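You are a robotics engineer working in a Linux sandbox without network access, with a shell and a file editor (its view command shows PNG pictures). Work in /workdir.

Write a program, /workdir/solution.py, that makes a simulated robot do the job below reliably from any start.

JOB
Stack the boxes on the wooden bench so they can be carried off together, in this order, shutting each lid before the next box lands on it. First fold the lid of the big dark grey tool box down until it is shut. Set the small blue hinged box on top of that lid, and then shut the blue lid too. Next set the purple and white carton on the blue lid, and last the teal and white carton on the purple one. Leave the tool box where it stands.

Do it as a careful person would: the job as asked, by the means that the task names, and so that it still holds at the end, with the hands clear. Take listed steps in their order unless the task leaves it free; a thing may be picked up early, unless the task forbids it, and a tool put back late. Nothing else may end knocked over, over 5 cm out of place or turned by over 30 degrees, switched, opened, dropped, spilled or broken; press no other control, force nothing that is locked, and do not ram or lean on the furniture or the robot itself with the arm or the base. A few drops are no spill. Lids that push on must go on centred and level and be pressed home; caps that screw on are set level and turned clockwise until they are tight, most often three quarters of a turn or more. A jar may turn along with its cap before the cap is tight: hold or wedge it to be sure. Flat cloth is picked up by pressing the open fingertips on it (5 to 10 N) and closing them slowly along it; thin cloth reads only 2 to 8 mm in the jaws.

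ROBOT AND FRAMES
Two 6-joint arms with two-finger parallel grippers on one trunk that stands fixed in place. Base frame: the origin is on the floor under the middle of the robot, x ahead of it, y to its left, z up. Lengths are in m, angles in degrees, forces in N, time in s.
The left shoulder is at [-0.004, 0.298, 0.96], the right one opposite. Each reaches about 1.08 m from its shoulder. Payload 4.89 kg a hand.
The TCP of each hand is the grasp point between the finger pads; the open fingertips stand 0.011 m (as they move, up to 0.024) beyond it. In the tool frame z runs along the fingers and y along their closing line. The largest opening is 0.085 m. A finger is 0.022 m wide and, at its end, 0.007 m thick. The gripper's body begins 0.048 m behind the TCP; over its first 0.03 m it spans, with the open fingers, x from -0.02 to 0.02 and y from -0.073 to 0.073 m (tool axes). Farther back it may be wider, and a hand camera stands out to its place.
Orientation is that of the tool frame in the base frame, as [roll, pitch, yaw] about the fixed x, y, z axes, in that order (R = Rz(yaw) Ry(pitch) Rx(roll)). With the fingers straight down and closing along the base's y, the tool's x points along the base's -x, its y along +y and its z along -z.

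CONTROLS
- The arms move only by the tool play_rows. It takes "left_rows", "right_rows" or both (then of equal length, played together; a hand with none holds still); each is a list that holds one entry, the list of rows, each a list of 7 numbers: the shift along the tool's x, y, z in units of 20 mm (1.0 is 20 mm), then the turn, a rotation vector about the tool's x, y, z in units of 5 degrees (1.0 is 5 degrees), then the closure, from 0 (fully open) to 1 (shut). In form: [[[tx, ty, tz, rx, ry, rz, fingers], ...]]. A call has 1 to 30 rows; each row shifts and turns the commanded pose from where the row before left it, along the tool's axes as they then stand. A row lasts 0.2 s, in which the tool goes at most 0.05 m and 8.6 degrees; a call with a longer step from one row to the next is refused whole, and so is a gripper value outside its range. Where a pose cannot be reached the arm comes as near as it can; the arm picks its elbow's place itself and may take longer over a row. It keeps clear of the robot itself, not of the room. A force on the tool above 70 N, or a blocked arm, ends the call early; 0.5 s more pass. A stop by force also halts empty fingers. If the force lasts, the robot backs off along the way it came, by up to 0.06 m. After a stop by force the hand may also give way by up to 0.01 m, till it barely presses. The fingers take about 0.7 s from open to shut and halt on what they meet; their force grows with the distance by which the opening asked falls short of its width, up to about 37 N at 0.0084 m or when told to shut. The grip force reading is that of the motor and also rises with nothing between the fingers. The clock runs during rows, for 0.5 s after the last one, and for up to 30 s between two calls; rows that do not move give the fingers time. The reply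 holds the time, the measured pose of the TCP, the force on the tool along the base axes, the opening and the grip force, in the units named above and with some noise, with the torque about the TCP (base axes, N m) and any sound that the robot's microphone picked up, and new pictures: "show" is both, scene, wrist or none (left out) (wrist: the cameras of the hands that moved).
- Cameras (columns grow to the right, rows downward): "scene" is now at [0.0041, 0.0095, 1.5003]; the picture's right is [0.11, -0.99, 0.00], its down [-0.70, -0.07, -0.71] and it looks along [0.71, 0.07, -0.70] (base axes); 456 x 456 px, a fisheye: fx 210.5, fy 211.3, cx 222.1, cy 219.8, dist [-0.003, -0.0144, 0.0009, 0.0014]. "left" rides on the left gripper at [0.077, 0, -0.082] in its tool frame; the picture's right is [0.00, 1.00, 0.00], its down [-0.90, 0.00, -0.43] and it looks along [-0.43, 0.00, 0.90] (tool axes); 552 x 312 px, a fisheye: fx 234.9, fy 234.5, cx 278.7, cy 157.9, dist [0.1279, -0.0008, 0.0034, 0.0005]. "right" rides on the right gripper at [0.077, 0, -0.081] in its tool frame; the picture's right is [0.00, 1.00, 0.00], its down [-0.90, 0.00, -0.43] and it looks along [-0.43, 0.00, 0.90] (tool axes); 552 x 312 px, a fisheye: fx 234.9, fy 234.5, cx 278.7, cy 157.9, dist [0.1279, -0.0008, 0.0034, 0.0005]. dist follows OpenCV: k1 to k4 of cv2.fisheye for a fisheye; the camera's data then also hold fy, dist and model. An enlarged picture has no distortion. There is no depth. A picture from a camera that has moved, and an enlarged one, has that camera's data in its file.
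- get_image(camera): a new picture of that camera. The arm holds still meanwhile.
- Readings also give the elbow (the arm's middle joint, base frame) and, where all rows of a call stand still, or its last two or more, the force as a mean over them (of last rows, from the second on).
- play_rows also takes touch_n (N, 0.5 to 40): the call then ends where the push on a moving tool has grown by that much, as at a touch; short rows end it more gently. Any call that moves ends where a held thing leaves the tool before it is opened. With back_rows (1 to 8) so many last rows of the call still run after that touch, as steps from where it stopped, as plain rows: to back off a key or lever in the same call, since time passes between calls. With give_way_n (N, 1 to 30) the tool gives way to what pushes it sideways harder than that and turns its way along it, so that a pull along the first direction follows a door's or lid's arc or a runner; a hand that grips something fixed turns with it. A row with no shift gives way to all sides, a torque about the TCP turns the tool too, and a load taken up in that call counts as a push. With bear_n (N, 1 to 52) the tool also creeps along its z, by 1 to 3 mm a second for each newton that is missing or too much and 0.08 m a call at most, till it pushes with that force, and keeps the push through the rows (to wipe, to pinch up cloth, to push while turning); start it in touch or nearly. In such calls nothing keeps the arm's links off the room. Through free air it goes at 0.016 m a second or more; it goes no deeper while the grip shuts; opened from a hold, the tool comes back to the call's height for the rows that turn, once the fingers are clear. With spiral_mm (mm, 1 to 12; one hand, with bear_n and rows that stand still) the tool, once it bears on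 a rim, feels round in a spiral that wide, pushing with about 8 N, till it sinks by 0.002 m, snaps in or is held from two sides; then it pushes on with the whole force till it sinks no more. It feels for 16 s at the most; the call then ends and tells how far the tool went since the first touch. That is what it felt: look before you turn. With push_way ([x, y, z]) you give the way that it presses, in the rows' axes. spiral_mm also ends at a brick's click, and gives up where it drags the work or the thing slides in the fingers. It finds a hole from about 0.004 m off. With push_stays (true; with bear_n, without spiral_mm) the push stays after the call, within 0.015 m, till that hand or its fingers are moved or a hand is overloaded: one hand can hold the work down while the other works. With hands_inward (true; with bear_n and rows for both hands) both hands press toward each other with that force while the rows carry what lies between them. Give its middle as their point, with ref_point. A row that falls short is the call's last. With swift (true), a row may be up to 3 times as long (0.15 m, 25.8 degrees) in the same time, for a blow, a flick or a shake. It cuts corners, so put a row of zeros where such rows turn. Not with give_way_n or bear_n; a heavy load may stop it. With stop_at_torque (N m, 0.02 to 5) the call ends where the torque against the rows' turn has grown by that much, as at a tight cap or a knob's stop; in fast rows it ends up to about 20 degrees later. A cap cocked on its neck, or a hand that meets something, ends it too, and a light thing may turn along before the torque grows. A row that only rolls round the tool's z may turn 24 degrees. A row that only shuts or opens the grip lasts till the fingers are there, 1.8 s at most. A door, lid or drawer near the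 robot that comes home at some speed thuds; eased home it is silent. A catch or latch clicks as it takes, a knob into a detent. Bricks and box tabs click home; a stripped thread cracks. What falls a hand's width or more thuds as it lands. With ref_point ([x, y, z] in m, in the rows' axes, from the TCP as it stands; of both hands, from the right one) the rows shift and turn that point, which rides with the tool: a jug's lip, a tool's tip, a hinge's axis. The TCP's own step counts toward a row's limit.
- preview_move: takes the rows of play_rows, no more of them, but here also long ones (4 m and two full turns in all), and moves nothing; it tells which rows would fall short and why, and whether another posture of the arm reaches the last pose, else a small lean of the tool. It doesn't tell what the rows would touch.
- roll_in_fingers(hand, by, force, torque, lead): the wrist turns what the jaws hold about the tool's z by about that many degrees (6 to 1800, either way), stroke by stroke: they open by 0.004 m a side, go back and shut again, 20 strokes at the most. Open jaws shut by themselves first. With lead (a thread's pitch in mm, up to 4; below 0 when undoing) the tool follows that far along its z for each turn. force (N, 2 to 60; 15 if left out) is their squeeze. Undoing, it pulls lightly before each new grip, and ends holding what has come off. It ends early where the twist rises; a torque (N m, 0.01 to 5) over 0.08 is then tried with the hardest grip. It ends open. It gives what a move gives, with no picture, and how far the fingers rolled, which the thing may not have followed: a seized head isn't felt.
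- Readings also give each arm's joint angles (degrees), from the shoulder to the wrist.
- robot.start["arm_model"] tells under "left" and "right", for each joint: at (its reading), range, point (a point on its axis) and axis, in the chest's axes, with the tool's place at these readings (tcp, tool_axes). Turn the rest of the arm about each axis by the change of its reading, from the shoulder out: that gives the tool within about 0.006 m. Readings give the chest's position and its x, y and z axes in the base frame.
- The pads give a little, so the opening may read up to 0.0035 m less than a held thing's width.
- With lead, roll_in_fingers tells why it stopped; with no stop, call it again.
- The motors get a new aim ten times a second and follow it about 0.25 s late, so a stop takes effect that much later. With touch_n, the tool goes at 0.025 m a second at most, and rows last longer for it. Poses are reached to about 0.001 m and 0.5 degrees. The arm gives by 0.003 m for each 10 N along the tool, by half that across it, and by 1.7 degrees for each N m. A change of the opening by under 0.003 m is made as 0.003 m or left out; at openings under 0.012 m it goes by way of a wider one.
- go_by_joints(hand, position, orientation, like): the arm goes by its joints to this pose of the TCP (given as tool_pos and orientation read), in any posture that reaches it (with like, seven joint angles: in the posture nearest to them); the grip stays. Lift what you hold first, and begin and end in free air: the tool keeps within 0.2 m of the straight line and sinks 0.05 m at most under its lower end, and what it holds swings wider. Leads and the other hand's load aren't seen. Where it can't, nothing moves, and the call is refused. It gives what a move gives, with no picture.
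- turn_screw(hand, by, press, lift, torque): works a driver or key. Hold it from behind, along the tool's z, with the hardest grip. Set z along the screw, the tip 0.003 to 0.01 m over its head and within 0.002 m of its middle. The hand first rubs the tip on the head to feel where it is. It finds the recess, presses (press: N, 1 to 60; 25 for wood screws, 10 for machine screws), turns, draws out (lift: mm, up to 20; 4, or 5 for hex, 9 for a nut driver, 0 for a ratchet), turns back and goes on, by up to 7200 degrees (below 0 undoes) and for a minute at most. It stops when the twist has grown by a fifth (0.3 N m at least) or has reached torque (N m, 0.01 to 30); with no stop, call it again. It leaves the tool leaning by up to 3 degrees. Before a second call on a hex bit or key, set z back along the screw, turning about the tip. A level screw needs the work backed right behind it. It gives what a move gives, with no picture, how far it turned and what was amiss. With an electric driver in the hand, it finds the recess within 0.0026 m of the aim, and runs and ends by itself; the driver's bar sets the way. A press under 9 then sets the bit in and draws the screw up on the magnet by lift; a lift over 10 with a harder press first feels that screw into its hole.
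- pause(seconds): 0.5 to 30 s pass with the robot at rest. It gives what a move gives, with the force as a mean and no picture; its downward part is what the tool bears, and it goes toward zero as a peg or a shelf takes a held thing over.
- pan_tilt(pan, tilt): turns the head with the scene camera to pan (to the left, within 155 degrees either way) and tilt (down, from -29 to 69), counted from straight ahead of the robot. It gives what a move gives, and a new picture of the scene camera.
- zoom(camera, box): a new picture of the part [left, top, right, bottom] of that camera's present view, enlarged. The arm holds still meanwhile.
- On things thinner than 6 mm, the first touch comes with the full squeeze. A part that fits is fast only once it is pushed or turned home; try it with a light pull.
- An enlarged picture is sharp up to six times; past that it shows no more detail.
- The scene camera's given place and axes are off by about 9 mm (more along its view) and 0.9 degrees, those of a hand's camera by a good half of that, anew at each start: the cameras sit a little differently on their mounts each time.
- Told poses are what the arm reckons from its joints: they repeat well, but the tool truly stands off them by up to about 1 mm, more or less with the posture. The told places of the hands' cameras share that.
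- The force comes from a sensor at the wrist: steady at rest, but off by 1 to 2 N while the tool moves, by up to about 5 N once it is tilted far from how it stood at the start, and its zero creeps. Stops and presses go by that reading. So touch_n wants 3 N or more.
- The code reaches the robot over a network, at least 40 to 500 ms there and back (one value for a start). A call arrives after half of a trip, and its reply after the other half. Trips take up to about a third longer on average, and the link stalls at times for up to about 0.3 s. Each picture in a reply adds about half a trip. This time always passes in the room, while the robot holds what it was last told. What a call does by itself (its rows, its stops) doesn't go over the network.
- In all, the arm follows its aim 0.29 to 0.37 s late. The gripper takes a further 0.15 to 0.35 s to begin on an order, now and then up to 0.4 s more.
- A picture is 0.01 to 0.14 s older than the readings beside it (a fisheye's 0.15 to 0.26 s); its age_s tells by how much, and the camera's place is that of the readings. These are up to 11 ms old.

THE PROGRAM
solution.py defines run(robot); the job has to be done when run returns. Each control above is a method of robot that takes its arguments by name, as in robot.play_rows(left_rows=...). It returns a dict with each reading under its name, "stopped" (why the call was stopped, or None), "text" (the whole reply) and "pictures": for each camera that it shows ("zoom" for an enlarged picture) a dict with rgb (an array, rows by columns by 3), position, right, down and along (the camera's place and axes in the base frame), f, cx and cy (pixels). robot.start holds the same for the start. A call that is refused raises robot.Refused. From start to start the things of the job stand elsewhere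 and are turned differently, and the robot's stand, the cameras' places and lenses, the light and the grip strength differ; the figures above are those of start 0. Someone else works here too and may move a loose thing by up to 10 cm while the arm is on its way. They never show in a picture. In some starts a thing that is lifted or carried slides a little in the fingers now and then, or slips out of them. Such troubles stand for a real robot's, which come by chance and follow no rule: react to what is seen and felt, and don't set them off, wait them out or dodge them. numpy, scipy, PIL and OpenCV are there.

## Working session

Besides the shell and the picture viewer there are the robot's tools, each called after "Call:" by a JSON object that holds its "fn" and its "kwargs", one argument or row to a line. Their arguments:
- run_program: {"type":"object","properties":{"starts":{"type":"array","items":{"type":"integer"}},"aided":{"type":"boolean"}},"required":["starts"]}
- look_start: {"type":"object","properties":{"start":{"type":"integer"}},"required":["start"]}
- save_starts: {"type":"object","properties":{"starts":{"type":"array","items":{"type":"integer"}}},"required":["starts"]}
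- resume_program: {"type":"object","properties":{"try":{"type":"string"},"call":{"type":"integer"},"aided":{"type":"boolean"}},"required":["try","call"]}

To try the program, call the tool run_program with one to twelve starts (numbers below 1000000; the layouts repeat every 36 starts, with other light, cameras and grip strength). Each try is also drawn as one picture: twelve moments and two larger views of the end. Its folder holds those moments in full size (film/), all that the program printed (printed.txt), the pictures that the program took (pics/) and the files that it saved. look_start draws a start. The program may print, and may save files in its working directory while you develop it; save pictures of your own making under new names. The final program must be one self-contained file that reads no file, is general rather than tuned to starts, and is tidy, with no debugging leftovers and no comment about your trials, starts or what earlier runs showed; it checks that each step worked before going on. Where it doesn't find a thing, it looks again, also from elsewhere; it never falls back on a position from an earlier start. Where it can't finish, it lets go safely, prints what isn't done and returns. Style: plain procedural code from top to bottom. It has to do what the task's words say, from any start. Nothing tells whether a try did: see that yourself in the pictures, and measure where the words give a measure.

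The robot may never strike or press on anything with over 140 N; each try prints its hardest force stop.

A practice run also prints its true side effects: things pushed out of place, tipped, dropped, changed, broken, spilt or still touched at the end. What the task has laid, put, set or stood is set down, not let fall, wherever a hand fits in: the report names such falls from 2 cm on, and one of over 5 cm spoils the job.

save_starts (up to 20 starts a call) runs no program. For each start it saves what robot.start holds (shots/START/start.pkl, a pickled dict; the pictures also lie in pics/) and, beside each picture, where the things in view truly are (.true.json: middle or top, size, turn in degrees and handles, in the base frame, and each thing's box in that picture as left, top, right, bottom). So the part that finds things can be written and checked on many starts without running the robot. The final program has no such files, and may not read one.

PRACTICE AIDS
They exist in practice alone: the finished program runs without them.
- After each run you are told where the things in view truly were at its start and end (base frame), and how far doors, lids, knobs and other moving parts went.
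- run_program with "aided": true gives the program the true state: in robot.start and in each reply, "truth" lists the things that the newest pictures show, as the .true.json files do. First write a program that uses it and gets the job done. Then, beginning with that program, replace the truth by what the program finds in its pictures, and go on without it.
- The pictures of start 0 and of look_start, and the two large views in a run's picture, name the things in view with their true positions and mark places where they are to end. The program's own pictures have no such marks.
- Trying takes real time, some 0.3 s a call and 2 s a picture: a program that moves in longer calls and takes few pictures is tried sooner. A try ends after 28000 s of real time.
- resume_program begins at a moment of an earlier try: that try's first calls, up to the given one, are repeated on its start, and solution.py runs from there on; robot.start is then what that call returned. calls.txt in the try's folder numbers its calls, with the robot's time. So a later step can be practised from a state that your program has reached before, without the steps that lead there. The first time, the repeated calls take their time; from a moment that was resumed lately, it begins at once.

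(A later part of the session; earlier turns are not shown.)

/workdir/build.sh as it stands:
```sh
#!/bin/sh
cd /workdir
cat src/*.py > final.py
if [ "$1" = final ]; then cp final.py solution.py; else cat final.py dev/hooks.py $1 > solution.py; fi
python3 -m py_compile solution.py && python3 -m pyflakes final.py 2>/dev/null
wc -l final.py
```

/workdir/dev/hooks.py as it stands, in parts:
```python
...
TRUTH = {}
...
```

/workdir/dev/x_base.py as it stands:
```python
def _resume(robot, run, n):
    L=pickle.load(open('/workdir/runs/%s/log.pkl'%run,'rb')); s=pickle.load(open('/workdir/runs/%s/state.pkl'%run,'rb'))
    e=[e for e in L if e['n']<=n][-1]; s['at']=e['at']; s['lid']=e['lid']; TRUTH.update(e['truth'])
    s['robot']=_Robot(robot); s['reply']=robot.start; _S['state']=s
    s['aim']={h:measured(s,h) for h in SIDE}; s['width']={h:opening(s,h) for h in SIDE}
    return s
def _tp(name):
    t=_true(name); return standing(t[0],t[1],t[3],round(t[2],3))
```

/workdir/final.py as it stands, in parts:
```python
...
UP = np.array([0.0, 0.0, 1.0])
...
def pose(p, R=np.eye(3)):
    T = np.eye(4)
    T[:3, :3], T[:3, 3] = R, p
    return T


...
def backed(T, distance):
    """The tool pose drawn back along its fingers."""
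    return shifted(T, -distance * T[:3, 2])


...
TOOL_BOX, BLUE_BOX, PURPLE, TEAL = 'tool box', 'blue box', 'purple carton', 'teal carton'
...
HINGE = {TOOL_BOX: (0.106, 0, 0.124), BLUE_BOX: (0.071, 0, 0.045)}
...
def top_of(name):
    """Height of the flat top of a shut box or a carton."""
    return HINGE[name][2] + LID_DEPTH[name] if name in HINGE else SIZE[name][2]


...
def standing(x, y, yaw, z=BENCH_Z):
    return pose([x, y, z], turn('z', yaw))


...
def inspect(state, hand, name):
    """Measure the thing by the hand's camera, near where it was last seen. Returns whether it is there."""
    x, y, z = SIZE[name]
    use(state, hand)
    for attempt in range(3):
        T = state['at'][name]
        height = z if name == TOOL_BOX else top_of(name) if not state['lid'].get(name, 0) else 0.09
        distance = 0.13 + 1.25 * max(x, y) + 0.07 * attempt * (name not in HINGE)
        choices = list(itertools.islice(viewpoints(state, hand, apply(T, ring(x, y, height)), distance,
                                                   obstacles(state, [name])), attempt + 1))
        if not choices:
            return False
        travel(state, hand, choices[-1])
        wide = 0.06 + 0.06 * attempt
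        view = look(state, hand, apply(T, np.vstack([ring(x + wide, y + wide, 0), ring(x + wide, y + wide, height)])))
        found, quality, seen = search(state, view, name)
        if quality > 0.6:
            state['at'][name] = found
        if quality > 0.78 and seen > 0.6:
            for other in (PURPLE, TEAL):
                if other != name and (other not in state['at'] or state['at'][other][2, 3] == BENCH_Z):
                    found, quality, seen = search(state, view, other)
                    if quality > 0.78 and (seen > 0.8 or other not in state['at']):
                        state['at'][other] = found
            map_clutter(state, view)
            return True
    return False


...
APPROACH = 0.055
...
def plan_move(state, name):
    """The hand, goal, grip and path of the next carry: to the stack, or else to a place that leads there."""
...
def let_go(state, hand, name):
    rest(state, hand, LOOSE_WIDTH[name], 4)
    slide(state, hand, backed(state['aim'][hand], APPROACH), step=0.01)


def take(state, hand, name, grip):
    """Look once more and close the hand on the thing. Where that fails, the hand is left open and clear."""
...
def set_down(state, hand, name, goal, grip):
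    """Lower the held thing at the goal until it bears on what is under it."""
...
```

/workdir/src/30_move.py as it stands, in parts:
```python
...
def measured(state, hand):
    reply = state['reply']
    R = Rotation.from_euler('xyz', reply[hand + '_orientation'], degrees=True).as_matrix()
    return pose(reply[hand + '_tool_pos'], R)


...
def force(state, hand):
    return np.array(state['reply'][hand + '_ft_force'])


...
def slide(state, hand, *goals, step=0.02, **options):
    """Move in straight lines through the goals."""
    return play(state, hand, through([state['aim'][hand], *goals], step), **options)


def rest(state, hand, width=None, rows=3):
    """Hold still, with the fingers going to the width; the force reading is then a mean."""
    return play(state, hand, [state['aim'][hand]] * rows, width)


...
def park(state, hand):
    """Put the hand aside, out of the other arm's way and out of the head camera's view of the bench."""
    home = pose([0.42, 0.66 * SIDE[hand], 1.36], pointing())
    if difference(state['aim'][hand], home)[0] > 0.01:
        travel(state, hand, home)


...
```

View /workdir/runs/036_start42/film.png

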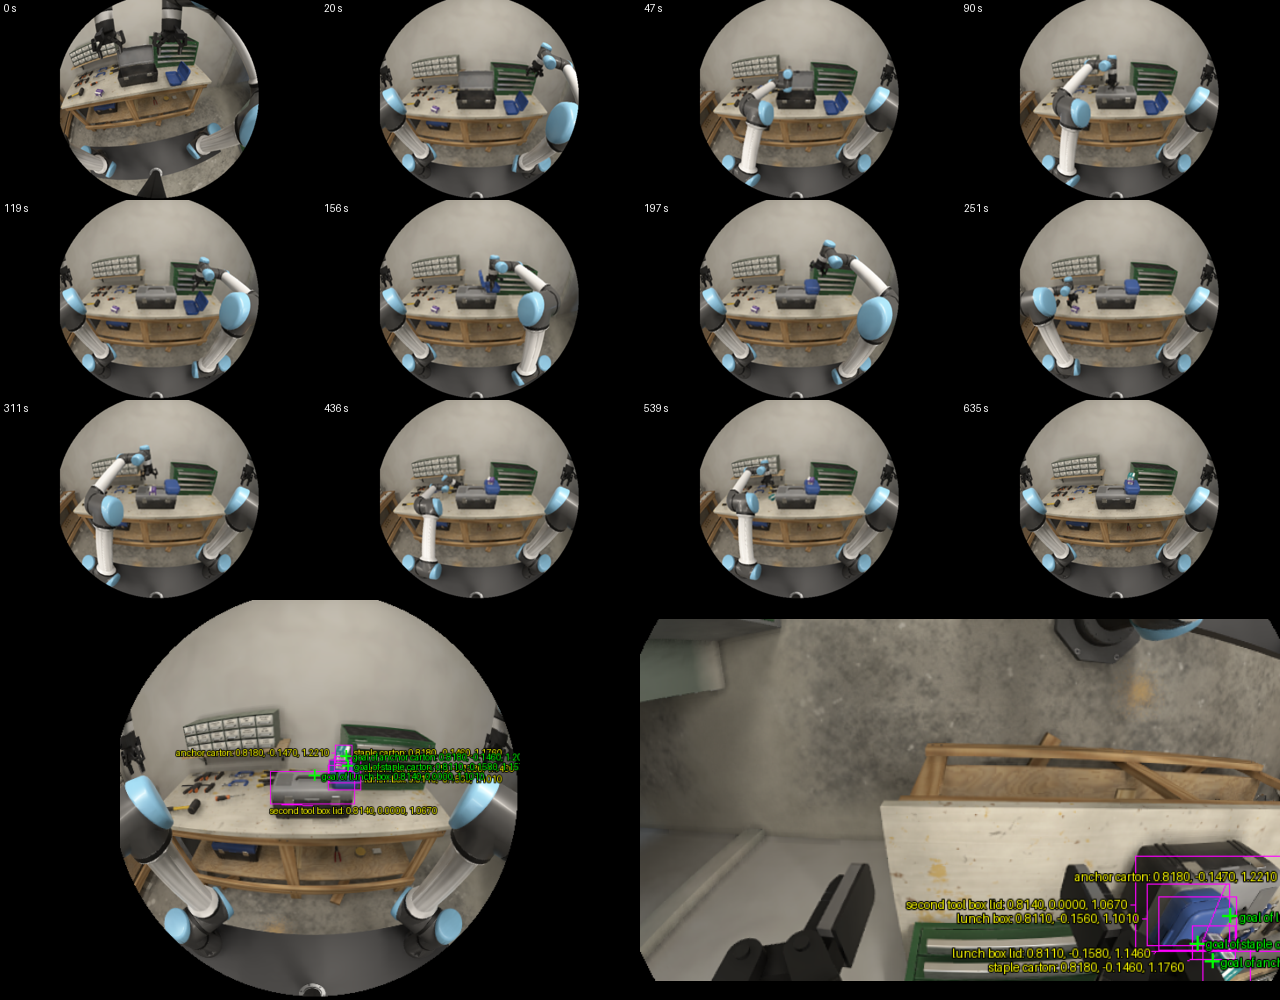

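```bash
cd /workdir && for f in dev/e*.py; do echo "== $f $(wc -l < $f)"; grep -n -i "handle\|balanc" $f | head -5; done; for r in 008_start31 009_start31 010_start31 011_start0; do echo "== $r"; grep -n "lunch\|nch box" runs/$r/printed.txt | tail -n 4 | cut -c1-240; done; ls -la --time-style=full-iso runs | head -16 | cut -c30-
```

```text
== dev/e1.py 21
== dev/e2.py 26
== dev/e3.py 28
== dev/e4.py 48
== dev/e5.py 49
== dev/e6.py 25
== dev/e7.py 30
== dev/e8.py 26
== dev/e9.py 22
== 008_start31
== 009_start31
== 010_start31
== 011_start0

96 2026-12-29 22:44:50.675859881 +0000 .
96 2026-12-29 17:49:12.431211562 +0000 ..
96 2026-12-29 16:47:56.055077194 +0000 003_start0
96 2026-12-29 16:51:35.615085219 +0000 004_start0
96 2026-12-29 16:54:57.963092614 +0000 005_start0
96 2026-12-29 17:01:56.983107929 +0000 006_start0
96 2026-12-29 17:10:51.451127463 +0000 007_start0
96 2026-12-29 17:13:55.171134178 +0000 008_start0
96 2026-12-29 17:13:53.699134124 +0000 008_start31
96 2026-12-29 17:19:30.283146426 +0000 009_start31
96 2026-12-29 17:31:09.735171991 +0000 010_start31
96 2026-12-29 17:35:10.027180773 +0000 011_start0
96 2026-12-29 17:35:11.503180827 +0000 011_start1
96 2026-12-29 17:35:03.819180546 +0000 011_start2
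96 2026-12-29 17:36:37.331183964 +0000 012_start13
```

```bash
cd /workdir && cat dev/e9.py | cut -c1-200; cat dev/e8.py | cut -c1-200; tail -n 12 runs/010_start31/printed.txt | cut -c1-200; grep -n "nch box" runs/006_start0/printed.txt | cut -c1-170 | awk 'NR%4==0' | head -12; cat dev/x_base.py dev/x_res.py; cat dev/tr.sh; dev/tr.sh 036_start42 | head -70
```

```text
def obstacles(state,hand): return [block(np.eye(4),[0.52,-1,0],[1.5,1.5,1.27])]
LOG=[]
def keep(tag,r,state):
    p=list(r['pictures'].values())[0]
    LOG.append({'tag':tag,'pic':p,'truth':r.get('truth'),'tool':{h:measured(state,h) for h in SIDE},'w':{h:opening(state,h) for h in SIDE}})
def run(robot):
    state=new_state(robot)
    for h in SIDE:
        slide(state,h,pose([0.42,0.66*SIDE[h],1.38],pointing()),step=0.045)
    r=robot.pan_tilt(pan=0,tilt=33); state['reply']=r; keep('scene',r,state)
    for box in ([60,150,200,290],[158,135,298,275],[256,150,396,290]):
        keep('zoom',robot.zoom(camera='scene',box=box),state)
    for h in SIDE:
        slide(state,h,pose([0.55,0.5*SIDE[h],1.45],pointing(0,65)),step=0.045)
        rest(state,h)
        keep('wall '+h,robot.get_image(camera=h),state)
        keep('fingers '+h,robot.zoom(camera=h,box=[156,66,396,306]),state)
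    h='left'
    slide(state,h,pose([0.68,0.42,1.33],pointing(0,0)),step=0.045); rest(state,h)
    keep('over',robot.get_image(camera=h),state)
    keep('overzoom',robot.zoom(camera=h,box=[120,0,432,312]),state)
    pickle.dump(LOG,open('log.pkl','wb'))
def obstacles(state,hand): return [block(np.eye(4),[0.52,-1,0],[1.5,1.5,0.9]),block(np.eye(4),[0.54,-0.11,0.9],[0.78,0.31,1.125])]
def run(robot):
    state=new_state(robot); hand='left'
    slide(state,hand,shifted(state['aim'][hand],[-0.08,0,0.0]))
    slide(state,hand,shifted(state['aim'][hand],[0,0,0.12]))
    c=np.array([0.657,0.1,0])
    R=pointing(0,0,180-15)
    R=pointing(0,0,0)
    travel(state,hand,pose(c+[0,0.05,1.2],R),0)
    def probe(dx,dy,n=4,z0=1.16):
        slide(state,hand,pose(c+[dx,dy,z0],R))
        rest(state,hand)
        f0=force(state,hand)
        s=slide(state,hand,pose(c+[dx,dy,1.08],R),step=0.004,touch_n=n)
        rest(state,hand)
        print('probe',dx,dy,np.round(measured(state,hand)[:3,3]-c-[0,0,tip_ahead(0)],4),np.round(force(state,hand)-f0,1),state['heard'],{k:(v.get('now'),v['centre']) for k,v in truth(state['reply']).i
        slide(state,hand,pose(c+[dx,dy,z0],R))
    probe(-0.07,0,25)
    for dx,dy in [(0,0),(0,0.06),(0,0.08),(0,0.09),(0,0.10),(0,0.12),(0,0.15),(0,0.18),(0,0.195),(0.07,0.15),(-0.07,0.15),(-0.095,0.15),(0.015,0),(0.02,0),(0.025,0),(-0.015,0),(-0.02,0),(-0.025,0),(0.
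        probe(dx,dy)
    travel(state,hand,pose(c+[0.08,0.1,1.22],pointing(0,0,0)),OPEN)
    robot.get_image(camera='left')
    travel(state,hand,pose(c+[0.0,0.26,1.14],pointing(-70,55,180)),OPEN) if False else None
    park(state,hand)
    robot.pan_tilt(pan=5,tilt=35)
    robot.zoom(camera='scene',box=[160,160,290,290])
probe 0 0.18 [-3.0000e-04  1.7970e-01  1.0787e+00] [0.1 0.5 0.7]  {'second tool box lid': (-0.0, [0.657, 0.1, 1.067]), 'tool box': (None, [0.658, 0.1, 0.962])}
probe 0 0.195 [0.     0.1956 1.0786] [0.2 0.6 0.9]  {'second tool box lid': (-0.0, [0.657, 0.1, 1.067]), 'tool box': (None, [0.658, 0.1, 0.962])}
probe 0.07 0.15 [0.0702 0.1498 1.0787] [0.7 0.2 0.6]  {'second tool box lid': (-0.0, [0.657, 0.1, 1.067]), 'tool box': (None, [0.658, 0.1, 0.962])}
probe -0.07 0.15 [-0.07    0.1498  1.0787] [-0.4 -0.1  0.7]  {'second tool box lid': (-0.0, [0.657, 0.1, 1.067]), 'tool box': (None, [0.658, 0.1, 0.962])}
probe -0.095 0.15 [-0.095   0.1502  1.0784] [-0.1  0.5 -0.3]  {'second tool box lid': (-0.0, [0.657, 0.1, 1.067]), 'tool box': (None, [0.658, 0.1, 0.962])}
probe 0.015 0 [ 1.4700e-02 -3.0000e-04  1.0974e+00] [ 0.7 -0.5  1. ]  {'second tool box lid': (-0.0, [0.657, 0.1, 1.067]), 'tool box': (None, [0.658, 0.1, 0.962])}
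probe 0.02 0 [2.0400e-02 1.0000e-04 1.0957e+00] [-0.4  0.1  1.2]  {'second tool box lid': (-0.0, [0.657, 0.1, 1.067]), 'tool box': (None, [0.658, 0.1, 0.962])}
probe 0.025 0 [ 2.4600e-02 -1.0000e-04  1.0785e+00] [-0.3  1.1  0.3]  {'second tool box lid': (-0.0, [0.657, 0.1, 1.067]), 'tool box': (None, [0.658, 0.1, 0.962])}
probe -0.015 0 [-1.480e-02 -1.000e-04  1.097e+00] [0.  0.4 1.1]  {'second tool box lid': (-0.0, [0.657, 0.1, 1.067]), 'tool box': (None, [0.658, 0.1, 0.962])}
probe -0.02 0 [-0.0203  0.      1.095 ] [ 0.2  0.1 -0.1]  {'second tool box lid': (-0.0, [0.657, 0.1, 1.067]), 'tool box': (None, [0.658, 0.1, 0.962])}
probe -0.025 0 [-2.4200e-02  1.0000e-04  1.0786e+00] [-0.1  0.3  0.6]  {'second tool box lid': (-0.0, [0.657, 0.1, 1.067]), 'tool box': (None, [0.658, 0.1, 0.962])}
probe 0.05 0 [4.9800e-02 8.0000e-04 1.0784e+00] [-0.3  0.3  1.1]  {'second tool box lid': (-0.0, [0.657, 0.1, 1.067]), 'tool box': (None, [0.658, 0.1, 0.962])}
12:     {'box lids': (75.0,), 'nch boxl': ([0.695, -0.445, 0.921], 81.0, 0), 'box lidl': (105.0,), 'ool boxt': ([0.815, 0.1, 0.962], -90.0, 0)}
20:     {'box lids': (48.8,), 'nch boxl': ([0.695, -0.445, 0.921], 81.0, 0), 'box lidl': (105.0,), 'ool boxt': ([0.823, 0.1, 0.962], -91.0, 0)}
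30:     {'box lids': (30.9,), 'nch boxl': ([0.695, -0.445, 0.921], 81.0, 0), 'box lidl': (105.0,), 'ool boxt': ([0.797, 0.103, 0.962], -86.0, 0)}
41:     {'box lids': (7.2,), 'nch boxl': ([0.695, -0.445, 0.921], 81.0, 0), 'box lidl': (105.0,), 'ool boxt': ([0.752, 0.105, 0.962], -86.0, 0)}
54:     {'box lids': (105.0,), 'nch boxl': ([0.695, -0.445, 0.922], 81.0, 0), 'box lidl': (89.9,), 'ool boxt': ([0.536, 0.253, 1.029], -38.0, 15)}
62:     {'box lids': (105.0,), 'nch boxl': ([0.695, -0.445, 0.922], 81.0, 0), 'box lidl': (2.6,), 'ool boxt': ([0.536, 0.253, 1.029], -38.0, 15)}
71:     {'box lids': (105.0,), 'nch boxl': ([0.695, -0.445, 0.922], 81.0, 0), 'box lidl': (-0.0,), 'ool boxt': ([0.533, 0.269, 1.018], -38.0, 17)}
def _resume(robot, run, n):
    L=pickle.load(open('/workdir/runs/%s/log.pkl'%run,'rb')); s=pickle.load(open('/workdir/runs/%s/state.pkl'%run,'rb'))
    e=[e for e in L if e['n']<=n][-1]; s['at']=e['at']; s['lid']=e['lid']; TRUTH.update(e['truth'])
    s['robot']=_Robot(robot); s['reply']=robot.start; _S['state']=s
    s['aim']={h:measured(s,h) for h in SIDE}; s['width']={h:opening(s,h) for h in SIDE}
    return s
def _tp(name):
    t=_true(name); return standing(t[0],t[1],t[3],round(t[2],3))
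def run(robot):
    s=_resume(robot,'036_start37',138); WATCH.add('drag')
    try:
        stack(s,TEAL); withdraw(s); print('done')
    except Unfinished as e: print('Not done',e)
    finally: pickle.dump(LOG, open('log.pkl', 'wb'))
#!/bin/sh
# short trace: dev/tr.sh 015_start3
grep -v -e '   search' -e '   w ' -e ' fit ' -e calibrate -e 'inspect .* True' -e 'heard: click' /workdir/runs/$1*/trace.txt | grep -v ' survey' | grep -v ' end ' | sed 's/ carton//g; s/; the commanded pose.*//' | cut -c1-${2:-170}
 41    80 fold tool True (0.819 0.001 0.900 0) err 3.6 1.1 -0.5 yaw 0.2 tilt 0/0 [2.3, 105.0]
 44    84 handle True (0.820 -0.002 0.900 -0) err 4.7 -1.7 -0.5 yaw -0.0 tilt 0/0
 49    98 press tool box True [-0.0, 105.0]
 52   105 handle True (0.816 -0.001 0.900 -0) err 0.8 -1.5 -0.5 yaw -0.1 tilt 0/0
 60   126 plan blue box right goal (0.816 -0.159 1.079 90) grip (0.03 0.10) lean 0 0.2s
 66   137 take blue box True w 0.006 36.0 Fz 4.4 (0.712 -0.361 0.906 -92) err -1.7 4.3 5.8 yaw 0.4 tilt 2/1
 70   148 in hand w 0.0028 32.9 Fz -2.5 nominal  err 3.4 -4.4 19.6 yaw -0.1 tilt 0/9 | seen  err 3.4 -0.7 16.2 yaw -0.1 tilt 3/9
 74   160 carried blue box True (0.818 -0.162 1.079 90) err 4.6 -5.6 -0.5 yaw 0.0 tilt 0/0
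 83   186 fold blue (0.817 -0.156 1.079 90) err 5.6 0.2 -0.5 yaw 0.8 tilt 0/0 [-0.0, 2.6]
 96   219 press blue box True [-0.0, -0.0]
106   243 plan purple left goal (0.752 0.029 1.079 180) grip (0.00 0.00) lean 5 1.4s
112   258 take purple True w 0.0592 13.3 Fz 0.5 (0.682 0.435 0.900 -114) err -1.2 -1.8 -0.3 yaw 0.2 tilt 0/0
113   258    STOP stopped in row 6 (left hand): the held thing left the tool
115   264 carried purple False (0.686 0.414 0.900 -117) err 3.5 -20.3 0.5 yaw -0.3 tilt 0/0
118   272 plan purple left goal (0.752 0.029 1.079 180) grip (0.00 0.00) lean 5 1.4s
124   288 take purple True w 0.0592 14.2 Fz 2.6 (0.683 0.433 0.901 -117) err -0.6 -0.5 0.5 yaw 0.3 tilt 0/0
127   295 in hand w 0.0592 14.1 Fz -1.9 nominal  err -0.8 -0.4 1.3 yaw 0.0 tilt 0/0 | seen  err -1.3 -0.4 -2.1 yaw 0.0 tilt 2/0
131   304 carried purple True (0.753 0.029 1.079 -180) err -0.9 -0.2 -0.5 yaw 0.0 tilt 0/0
135   314 plan purple right goal (0.816 -0.146 1.154 164) grip (0.00 0.00) lean 15 0.1s
144   341 take purple True w 0.0592 13.8 Fz -0.1 (0.754 0.028 1.079 180) err 0.4 0.4 -0.3 yaw -0.2 tilt 0/0
147   346 in hand w 0.0592 14.0 Fz -2.9 nominal  err 0.9 -0.7 -0.8 yaw -0.3 tilt 0/0 | seen  err -0.0 -0.4 -2.2 yaw -0.3 tilt 1/0
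151   355 carried purple True (0.819 -0.146 1.154 164) err 0.5 -0.4 0.5 yaw -0.3 tilt 0/0
161   378 plan teal None 0.1s
161   378 dragplan [0.992 0.182] -> [0.951 0.278] lean 35 1.7s
165   398 dragged teal (0.992 0.182 0.900 -27) err -33.2 83.3 0.5 yaw 1.1 tilt 0/0 1.8s
169   412 plan teal None 0.1s
169   412 dragplan [1.027 0.099] -> [0.951 0.278] lean 50 2.8s
175   448 dragged teal (0.951 0.278 0.900 -28) err -61.8 146.3 0.5 yaw 3.8 tilt 0/0 2.9s
179   461 plan teal None 0.0s
179   461 dragplan [1.015 0.131] -> [0.951 0.278] lean 55 1.8s
184   485 dragged teal (0.951 0.278 0.900 -33) err 2.2 0.3 0.5 yaw -0.4 tilt 0/0 1.9s
189   499 plan teal left goal (0.752 0.029 1.079 0) grip (-0.00 0.00) lean 10 0.2s
195   512 take teal True w 0.0588 14.9 Fz 0.5 (0.951 0.279 0.900 -33) err 1.3 -0.3 -0.0 yaw -0.1 tilt 0/0
196   512    STOP stopped in row 6 (left hand): the held thing left the tool
198   518 carried teal False (0.907 0.293 0.900 -30) err -32.5 10.6 0.5 yaw 2.5 tilt 0/0
201   522 plan teal left goal (0.752 0.029 1.079 0) grip (-0.00 0.00) lean 5 0.2s
207   535 take teal True w 0.0588 13.4 Fz 0.3 (0.939 0.282 0.900 -32) err 0.5 0.2 -0.3 yaw -0.1 tilt 0/0
208   535    STOP stopped in row 8 (left hand): the held thing left the tool
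210   541 carried teal False (0.889 0.295 0.900 -27) err -22.0 7.6 0.5 yaw 6.2 tilt 0/0
213   546 plan teal left goal (0.752 0.029 1.079 0) grip (-0.00 0.00) lean 5 0.2s
219   558 take teal True w 0.0588 13.4 Fz 0.3 (0.911 0.286 0.900 -34) err 0.9 -0.7 -0.3 yaw 0.5 tilt 0/0
222   565 in hand w 0.0588 13.3 Fz -1.1 nominal  err 0.8 0.2 5.0 yaw 0.1 tilt 0/1 | seen  err 1.8 0.2 -2.9 yaw 0.1 tilt 2/1
226   574 carried teal True (0.750 0.028 1.079 0) err -0.2 0.4 -0.5 yaw 0.1 tilt 0/0
229   577 plan teal right goal (0.819 -0.147 1.199 -16) grip (-0.00 0.00) lean 25 0.1s
239   602 take teal True w 0.0588 12.3 Fz -0.2 (0.750 0.028 1.079 0) err -0.5 0.4 -0.1 yaw 0.3 tilt 0/0
242   608 in hand w 0.0588 12.4 Fz -2.6 nominal  err -0.6 0.2 0.1 yaw 0.0 tilt 0/0 | seen  err 1.0 -0.3 -1.1 yaw 0.0 tilt 0/0
246   617 carried teal True (0.818 -0.147 1.199 -16) err 0.0 -0.1 0.5 yaw 0.0 tilt 0/0
```

```bash
cd /workdir && grep probe runs/010_start31/printed.txt | cut -c1-90 | head -8; cat dev/lv.py; python3 dev/lv.py 036_start42 dev/out.png 3 420 find_handle grip_seen
```

```text
probe -0.07 0 [-7.0300e-02 -8.0000e-04  1.0786e+00] [-0.8  0.1  1.5] heard: click {'second
probe 0 0 [ 3.0000e-04 -3.0000e-04  1.0975e+00] [0.6 0.4 0.5]  {'second tool box lid': (-0
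probe 0 0.06 [6.0000e-04 6.0100e-02 1.0974e+00] [ 0.6 -0.7  0.1]  {'second tool box lid': 
probe 0 0.08 [-3.0000e-04  8.0200e-02  1.0927e+00] [-0.1  0.6  0.1]  {'second tool box lid
probe 0 0.09 [-1.000e-04  9.030e-02  1.082e+00] [ 0.1  0.5 -0.6]  {'second tool box lid': 
probe 0 0.1 [4.0000e-04 9.9400e-02 1.0786e+00] [ 1.1  0.  -0.1]  {'second tool box lid': (
probe 0 0.12 [0.     0.12   1.0787] [0.1 0.3 0.7]  {'second tool box lid': (-0.0, [0.657, 
probe 0 0.15 [-3.0000e-04  1.4980e-01  1.0787e+00] [ 0.5 -0.4  0.7]  {'second tool box lid
"""python3 dev/lv.py run out cols size n1 n2 ... (call numbers or 'by' names); draws logged views with fits"""
import sys, pickle, glob, cv2, numpy as np
sys.path.insert(0, '/workdir')
import final as F
run, out, cols, size = sys.argv[1], sys.argv[2], int(sys.argv[3]), int(sys.argv[4])
d = sorted(glob.glob('/workdir/runs/%s*' % run))[0]
LOG = pickle.load(open(d + '/log.pkl', 'rb'))
want = sys.argv[5:]
ims = []
for e in LOG:
    if want and str(e['n']) not in want and e['by'] not in want: continue
    rgb = cv2.imdecode(e['jpg'], 1).copy(); v = dict(e['view'], rgb=rgb)
    for T, parts, q, s in e.get('fits', []):
        for p in parts:
            c = cv2.convexHull(np.clip(F.project(v, F.apply(T, p)), -5000, 5000).astype(np.int32))
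            cv2.polylines(rgb, [c], True, (255, 0, 0) if q > 0.6 else (255, 255, 0), 1)
    im = cv2.resize(rgb, (size, size), interpolation=cv2.INTER_AREA)
    cv2.putText(im, '%d %s %s %s' % (e['n'], e['camera'], e['by'], ' '.join('%.2f' % f[2] for f in e.get('fits', [])[:4])), (3, 14), 0, 0.45, (255, 0, 255), 1)
    ims.append(im)
while len(ims) % cols: ims.append(np.zeros_like(ims[0]))
M = np.vstack([np.hstack(ims[i:i + cols]) for i in range(0, len(ims), cols)])
cv2.imwrite(out, M[..., ::-1]); print(M.shape)
(1260, 1260, 3)
```

View /workdir/dev/out.png

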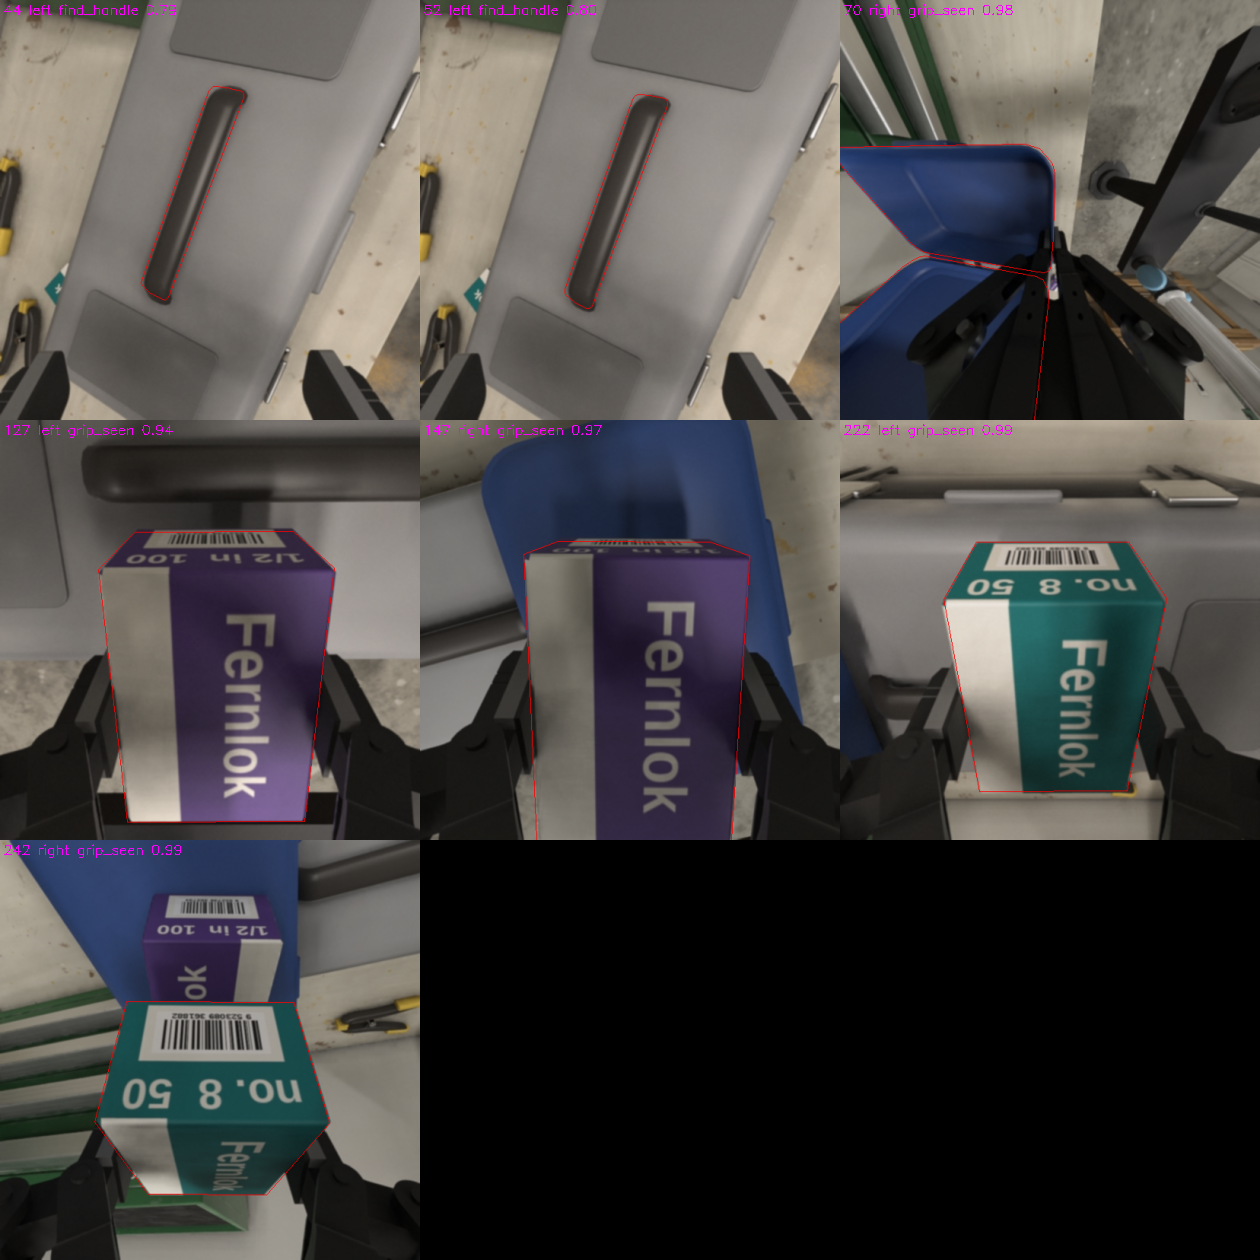

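```bash
cd /workdir && cat > dev/x_bal.py <<'E'
def stack_goals(state, name):
    top = state['at'][TOOL_BOX] @ pose(UP * top_of(TOOL_BOX))
    return [top @ standing(0, -0.03, 90, 0.0192)]
def show(s, tag):
    r = s['robot'].get_image(camera='scene'); r = s['robot'].get_image(camera='right')
    t = TRUTH['lunch box']; print(tag, t['centre'], t['yaw'], t['tilt'], t['foot_top_z'], 'box', TRUTH['tool box']['centre'], TRUTH['lunch box lid']['now'])
def run(robot):
    s = _resume(robot, '036_start42', 60)
    show(s, 'start')
    s['at'][TOOL_BOX] = _tp(TOOL_BOX); s['at'][TOOL_BOX][2, 3] = 0.9; s['at'][TOOL_BOX][0, 3] -= 0.001
    for k in range(4):
        s['at'][BLUE_BOX] = _tp(BLUE_BOX)
        hand, goal, grip, path = plan_move(s, BLUE_BOX)
        print('goal', goal[:3, 3])
        if not take(s, hand, BLUE_BOX, grip): continue
        if slide(s, hand, *[T @ grip for T in path], step=0.026):
            let_go(s, hand, BLUE_BOX); show(s, 'slipped'); continue
        show(s, 'over')
        set_down(s, hand, BLUE_BOX, goal, grip); rest(s, hand); show(s, 'down'); print(measured(s, hand)[:3, 3], force(s, hand))
        for w in (0.006, 0.012, 0.02, 0.035):
            rest(s, hand, w, 4); show(s, 'open %.3f' % w)
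        slide(s, hand, backed(s['aim'][hand], APPROACH), step=0.003); show(s, 'clear')
        s['robot'].pause(seconds=5); show(s, 'later')
        park(s, hand); s['robot'].zoom(camera='scene', box=[170, 150, 290, 270]); show(s, 'end')
        break
E
./build.sh "dev/x_base.py dev/x_bal.py"
```

```text
1321 final.py
```

Call:
{"fn": "resume_program", "kwargs": {
  "try": "036_start42",
  "call": 60,
  "aided": true
}}

```text
start 42: the program ran to its end; ended at 192 s after 42 calls; force stops 0; side effects: none; picture: runs/039_start42/film.png
truly, at the start (base frame, m): second tool box lid middle [0.99, 0.0, 1.117], turned to 105.0 degrees (shut 0.0, open 105.0); lunch box middle [0.713, -0.365, 0.921], turned 178.0 degrees; lunch box lid middle [0.71, -0.477, 1.01], turned to 105.0 degrees (shut 0.0, open 105.0); staple carton middle [0.682, 0.436, 0.922], turned -114.0 degrees; anchor carton middle [0.99, 0.183, 0.922], turned -27.0 degrees
truly, at the end (base frame, m): second tool box lid middle [0.814, 0.0, 1.067], turned to -0.0 degrees (shut 0.0, open 105.0); lunch box middle [0.808, -0.025, 1.12], turned 1.0 degrees; lunch box lid middle [0.789, 0.086, 1.206], turned to 105.0 degrees (shut 0.0, open 105.0); staple carton middle [0.682, 0.436, 0.922], turned -114.0 degrees; anchor carton middle [0.99, 0.183, 0.922], turned -27.0 degrees
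truly, parts that move: second tool box lid turns from 0 (shut) to 105 (open) degrees: 105 at the start, -0 to 105 on the way, -0 at the end; lunch box lid turns from 0 (shut) to 105 (open) degrees: 105 at the start, 105 to 105 on the way, 105 at the end; key blank drawer slides from 0 (shut) to 160 (open) mm: -0 at the start, -0 to -0 on the way, -0 at the end; cord cleat drawer slides from 0 (shut) to 160 (open) mm: 0 at the start, 0 to 0 on the way, 0 at the end; mending plate drawer slides from 0 (shut) to 160 (open) mm: -0 at the start, -0 to -0 on the way, -0 at the end; closet rod socket drawer slides from 0 (shut) to 160 (open) mm: -0 at the start, -0 to -0 on the way, -0 at the end; stair button drawer slides from 0 (shut) to 160 (open) mm: 0 at the start, 0 to 0 on the way, 0 at the end; hinge pin drawer slides from 0 (shut) to 160 (open) mm: 0 at the start, 0 to 0 on the way, 0 at the end
start [0.713, -0.365, 0.921] 178.0 0 [0.9, 0.943] box [0.815, 0.0, 0.962] 105.0
goal [ 0.814  -0.03    1.0982]
over [0.809, -0.032, 1.168] 0.0 8 [1.131, 1.206] box [0.815, 0.0, 0.962] 105.0
down [0.81, -0.026, 1.121] 0.0 7 [1.086, 1.155] box [0.815, 0.0, 0.962] 105.0
[7.1060e-01 7.0000e-04 1.1511e+00] [-0.6  0.1  0.6]
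open 0.006 [0.812, -0.026, 1.12] 0.0 1 [1.097, 1.143] box [0.815, 0.0, 0.961] 105.0
open 0.012 [0.811, -0.026, 1.12] 0.0 5 [1.089, 1.151] box [0.815, 0.0, 0.961] 105.0
open 0.020 [0.808, -0.025, 1.12] 1.0 11 [1.078, 1.162] box [0.815, 0.0, 0.961] 105.0
open 0.035 [0.808, -0.025, 1.12] 1.0 11 [1.078, 1.162] box [0.815, 0.0, 0.961] 105.0
clear [0.808, -0.025, 1.12] 1.0 11 [1.078, 1.162] box [0.815, 0.0, 0.961] 105.0
later [0.808, -0.025, 1.12] 1.0 11 [1.078, 1.162] box [0.815, 0.0, 0.961] 105.0
end [0.808, -0.025, 1.12] 1.0 11 [1.078, 1.162] box [0.815, 0.0, 0.961] 105.0
```

```bash
cd /workdir && ./build.sh && cat dev/p3.py dev/p2.py dev/off.py | cut -c1-220; cat dev/sm.py | cut -c1-220
```

```text
1321 final.py
"""planner under random 8 cm moves: p3.py NAMEINDEX seed count"""
import sys; sys.path.insert(0,'/workdir/dev')
from p2 import *
from multiprocessing import Pool
n=ORDER[int(sys.argv[1])]
def one(a):
    k,seed=a; rng=np.random.default_rng([k,seed]); s=make(k); l=lay[str(k)]
    for m in ORDER[1:ORDER.index(n)]: s['at'][m]=stack_goals(s,m)[0]; s['lid'][BLUE_BOX]=0
    box=s['at'][TOOL_BOX]; T0=s['at'][n]
    clamp=block(np.eye(4),[1.04,box[1,3]+0.2,0],[1.3,0.9,0.95]); chest=block(np.eye(4),[l['chest']-0.03,-0.9,0],[1.6,-0.1,1.27])
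    for t in range(50):
        a=rng.uniform(0,2*np.pi); T=shifted(T0,rng.uniform(0.06,0.1)*np.array([np.cos(a),np.sin(a),0]))
        if gap(swept(skin(n,LID_OPEN),[T]),obstacles(s,[n])[3:]+[clamp,chest])>0.012 and T[0,3]>l['chest']-0.39+0.06: break
    s['at'][n]=T; t0=time.time()
    r=solve(s,n)
    return k,np.round(T[:2,3],3),round(yaw_of(T)),np.round((T-box)[:2,3],3),r,round(time.time()-t0)
if __name__=='__main__':
    res=Pool(2).map(one,[(k,seed) for k in range(36) for seed in range(int(sys.argv[2]))],chunksize=2)
    for r in res:
        if 'FAIL' in r[4]: print(*r)
    print(n,sum('FAIL' in r[4] for r in res),'of',len(res),'slowest',max(r[5] for r in res))
import json,time,sys
sys.path.insert(0,'/workdir'); from final import *
lay=json.load(open('dev/layouts.json'))
def make(k):
    l=lay[str(k)]; c=l['chest']
    return {'at':{n:standing(*l[n]) for n in SIZE},'lid':{TOOL_BOX:0,BLUE_BOX:105},'clutter':np.zeros(len(BENCH_GRID),np.uint8),
      'furniture':furniture(c)}
def solve(s,n):
    out=[]
    for i in range(7):
        p=plan_move(s,n)
        if p:
            h,goal,g,path=p; s['at'][n]=goal; lean=round(np.degrees(np.arccos(-g[2,2])))
            top=any(difference(goal,x)[0]<1e-6 for x in stack_goals(s,n))
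            out.append('%s%d%s'%(h[0].upper(),lean,'' if top else 'b' if goal[2,3]<0.95 else 'L'))
            if top: return ' '.join(out)
        else:
            d=plan_drag(s,'left' if s['at'][n][1,3]>0 else 'right',n) if n!=BLUE_BOX else None
            if not d: break
            out.append('d%d'%(1000*difference(d[1],s['at'][n])[0])); s['at'][n]=d[1]
    s['at'][n]=stack_goals(s,n)[0]
    return ' '.join(out+['FAIL'])
if __name__=='__main__':
  for k in map(int,sys.argv[1:]) if sys.argv[1:] else range(36):
    s=make(k); out='%2d'%k; t0=time.time()
    for n in ORDER[1:]:
        out+=' | %-14s'%solve(s,n); s['lid'][BLUE_BOX]=0
    print(out,'%.0fs'%(time.time()-t0),flush=True)
import pickle,glob,json,sys,numpy as np,cv2
from PIL import Image, ImageDraw
def logs(pat):
    for f in sorted(glob.glob(pat+'/log.pkl')):
        yield f.split('/')[1],pickle.load(open(f,'rb'))
def tr(e): return {t['name']:t for t in (e['truth'] or [])}
def alltruth(L):
    T={}
    for e in L: T.update(tr(e))
    return T
"""one-line summaries of runs: dev/sm.py 019"""
import sys,glob,re,pickle,numpy as np
for d in sorted(sum((glob.glob('/workdir/runs/%s*'%p) for p in sys.argv[1:]),[])):
    L=open(d+'/trace.txt').read().split('\n'); ev=[]
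    for l in L:
        w=l[10:].strip().replace(' carton','').replace('blue box','blue').replace('tool box','tool')
        if w.startswith('plan'):
            m=re.search(r'plan (\w+) (\w+) goal \(\S+ \S+ (\S+) .*lean (\d+)',w)
            ev.append('%s:%s%s%s'%(m[1][0],m[2][0].upper(),m[4],'b' if m[3]=='0.900' else 'L' if m[3]=='1.079' and m[1]!='blue' else '') if m else 'noplan')
        elif w.startswith('take') and 'False' in w: ev.append('NOTAKE')
        elif 'STOP' in w: ev.append('SLIP%s'%re.search(r'row (\d+)',w)[1] if 'left the tool' in w else 'STOP[%s]'%w[5:60])
        elif 'thud' in w: ev.append('thud')
        elif w.startswith('dragged'): ev.append('drag(%s)'%' '.join(w.split('err')[1].split()[:5]) if 'err' in w else 'drag')
        elif re.match(r'(inspect|handle|press|fold tool).*False',w): ev.append('!'+w[:22])
        elif w.startswith('in hand'):
            m=re.search(r'nominal +err (\S+) (\S+) (\S+) yaw (\S+) tilt \S+/(\d+)',w)
            if 'none' in w: ev.append('unseen')
            if m and (np.hypot(float(m[1]),float(m[2]))>7 or int(m[5])>11): ev.append('slid(%s,%s,%s,t%s)'%m.group(1,2,3,5))
    print(d[14:],' '.join(ev))
```

```bash
cd /workdir && python3 - <<'E'
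import re
p='src/45_find.py'; s=open(p).read()
s=s.replace("        if quality > 0.78 and seen > 0.6:\n","        if quality > (0.78 if name in HINGE else 0.72) and seen > 0.6:\n")
open(p,'w').write(s)
p='dev/p3.py'; s=open(p).read()
s=s.replace("if 'FAIL' in r[4]: print(*r)","if 'FAIL' in r[4] or r[5]>25: print(*r)")
open(p,'w').write(s)
E
./build.sh; cp final.py /tmp/final_bak.py; (OMP_NUM_THREADS=1 nohup python3 dev/p3.py 2 4 > /tmp/p3_purple.txt 2>&1 &)
```

```text
1321 final.py
```

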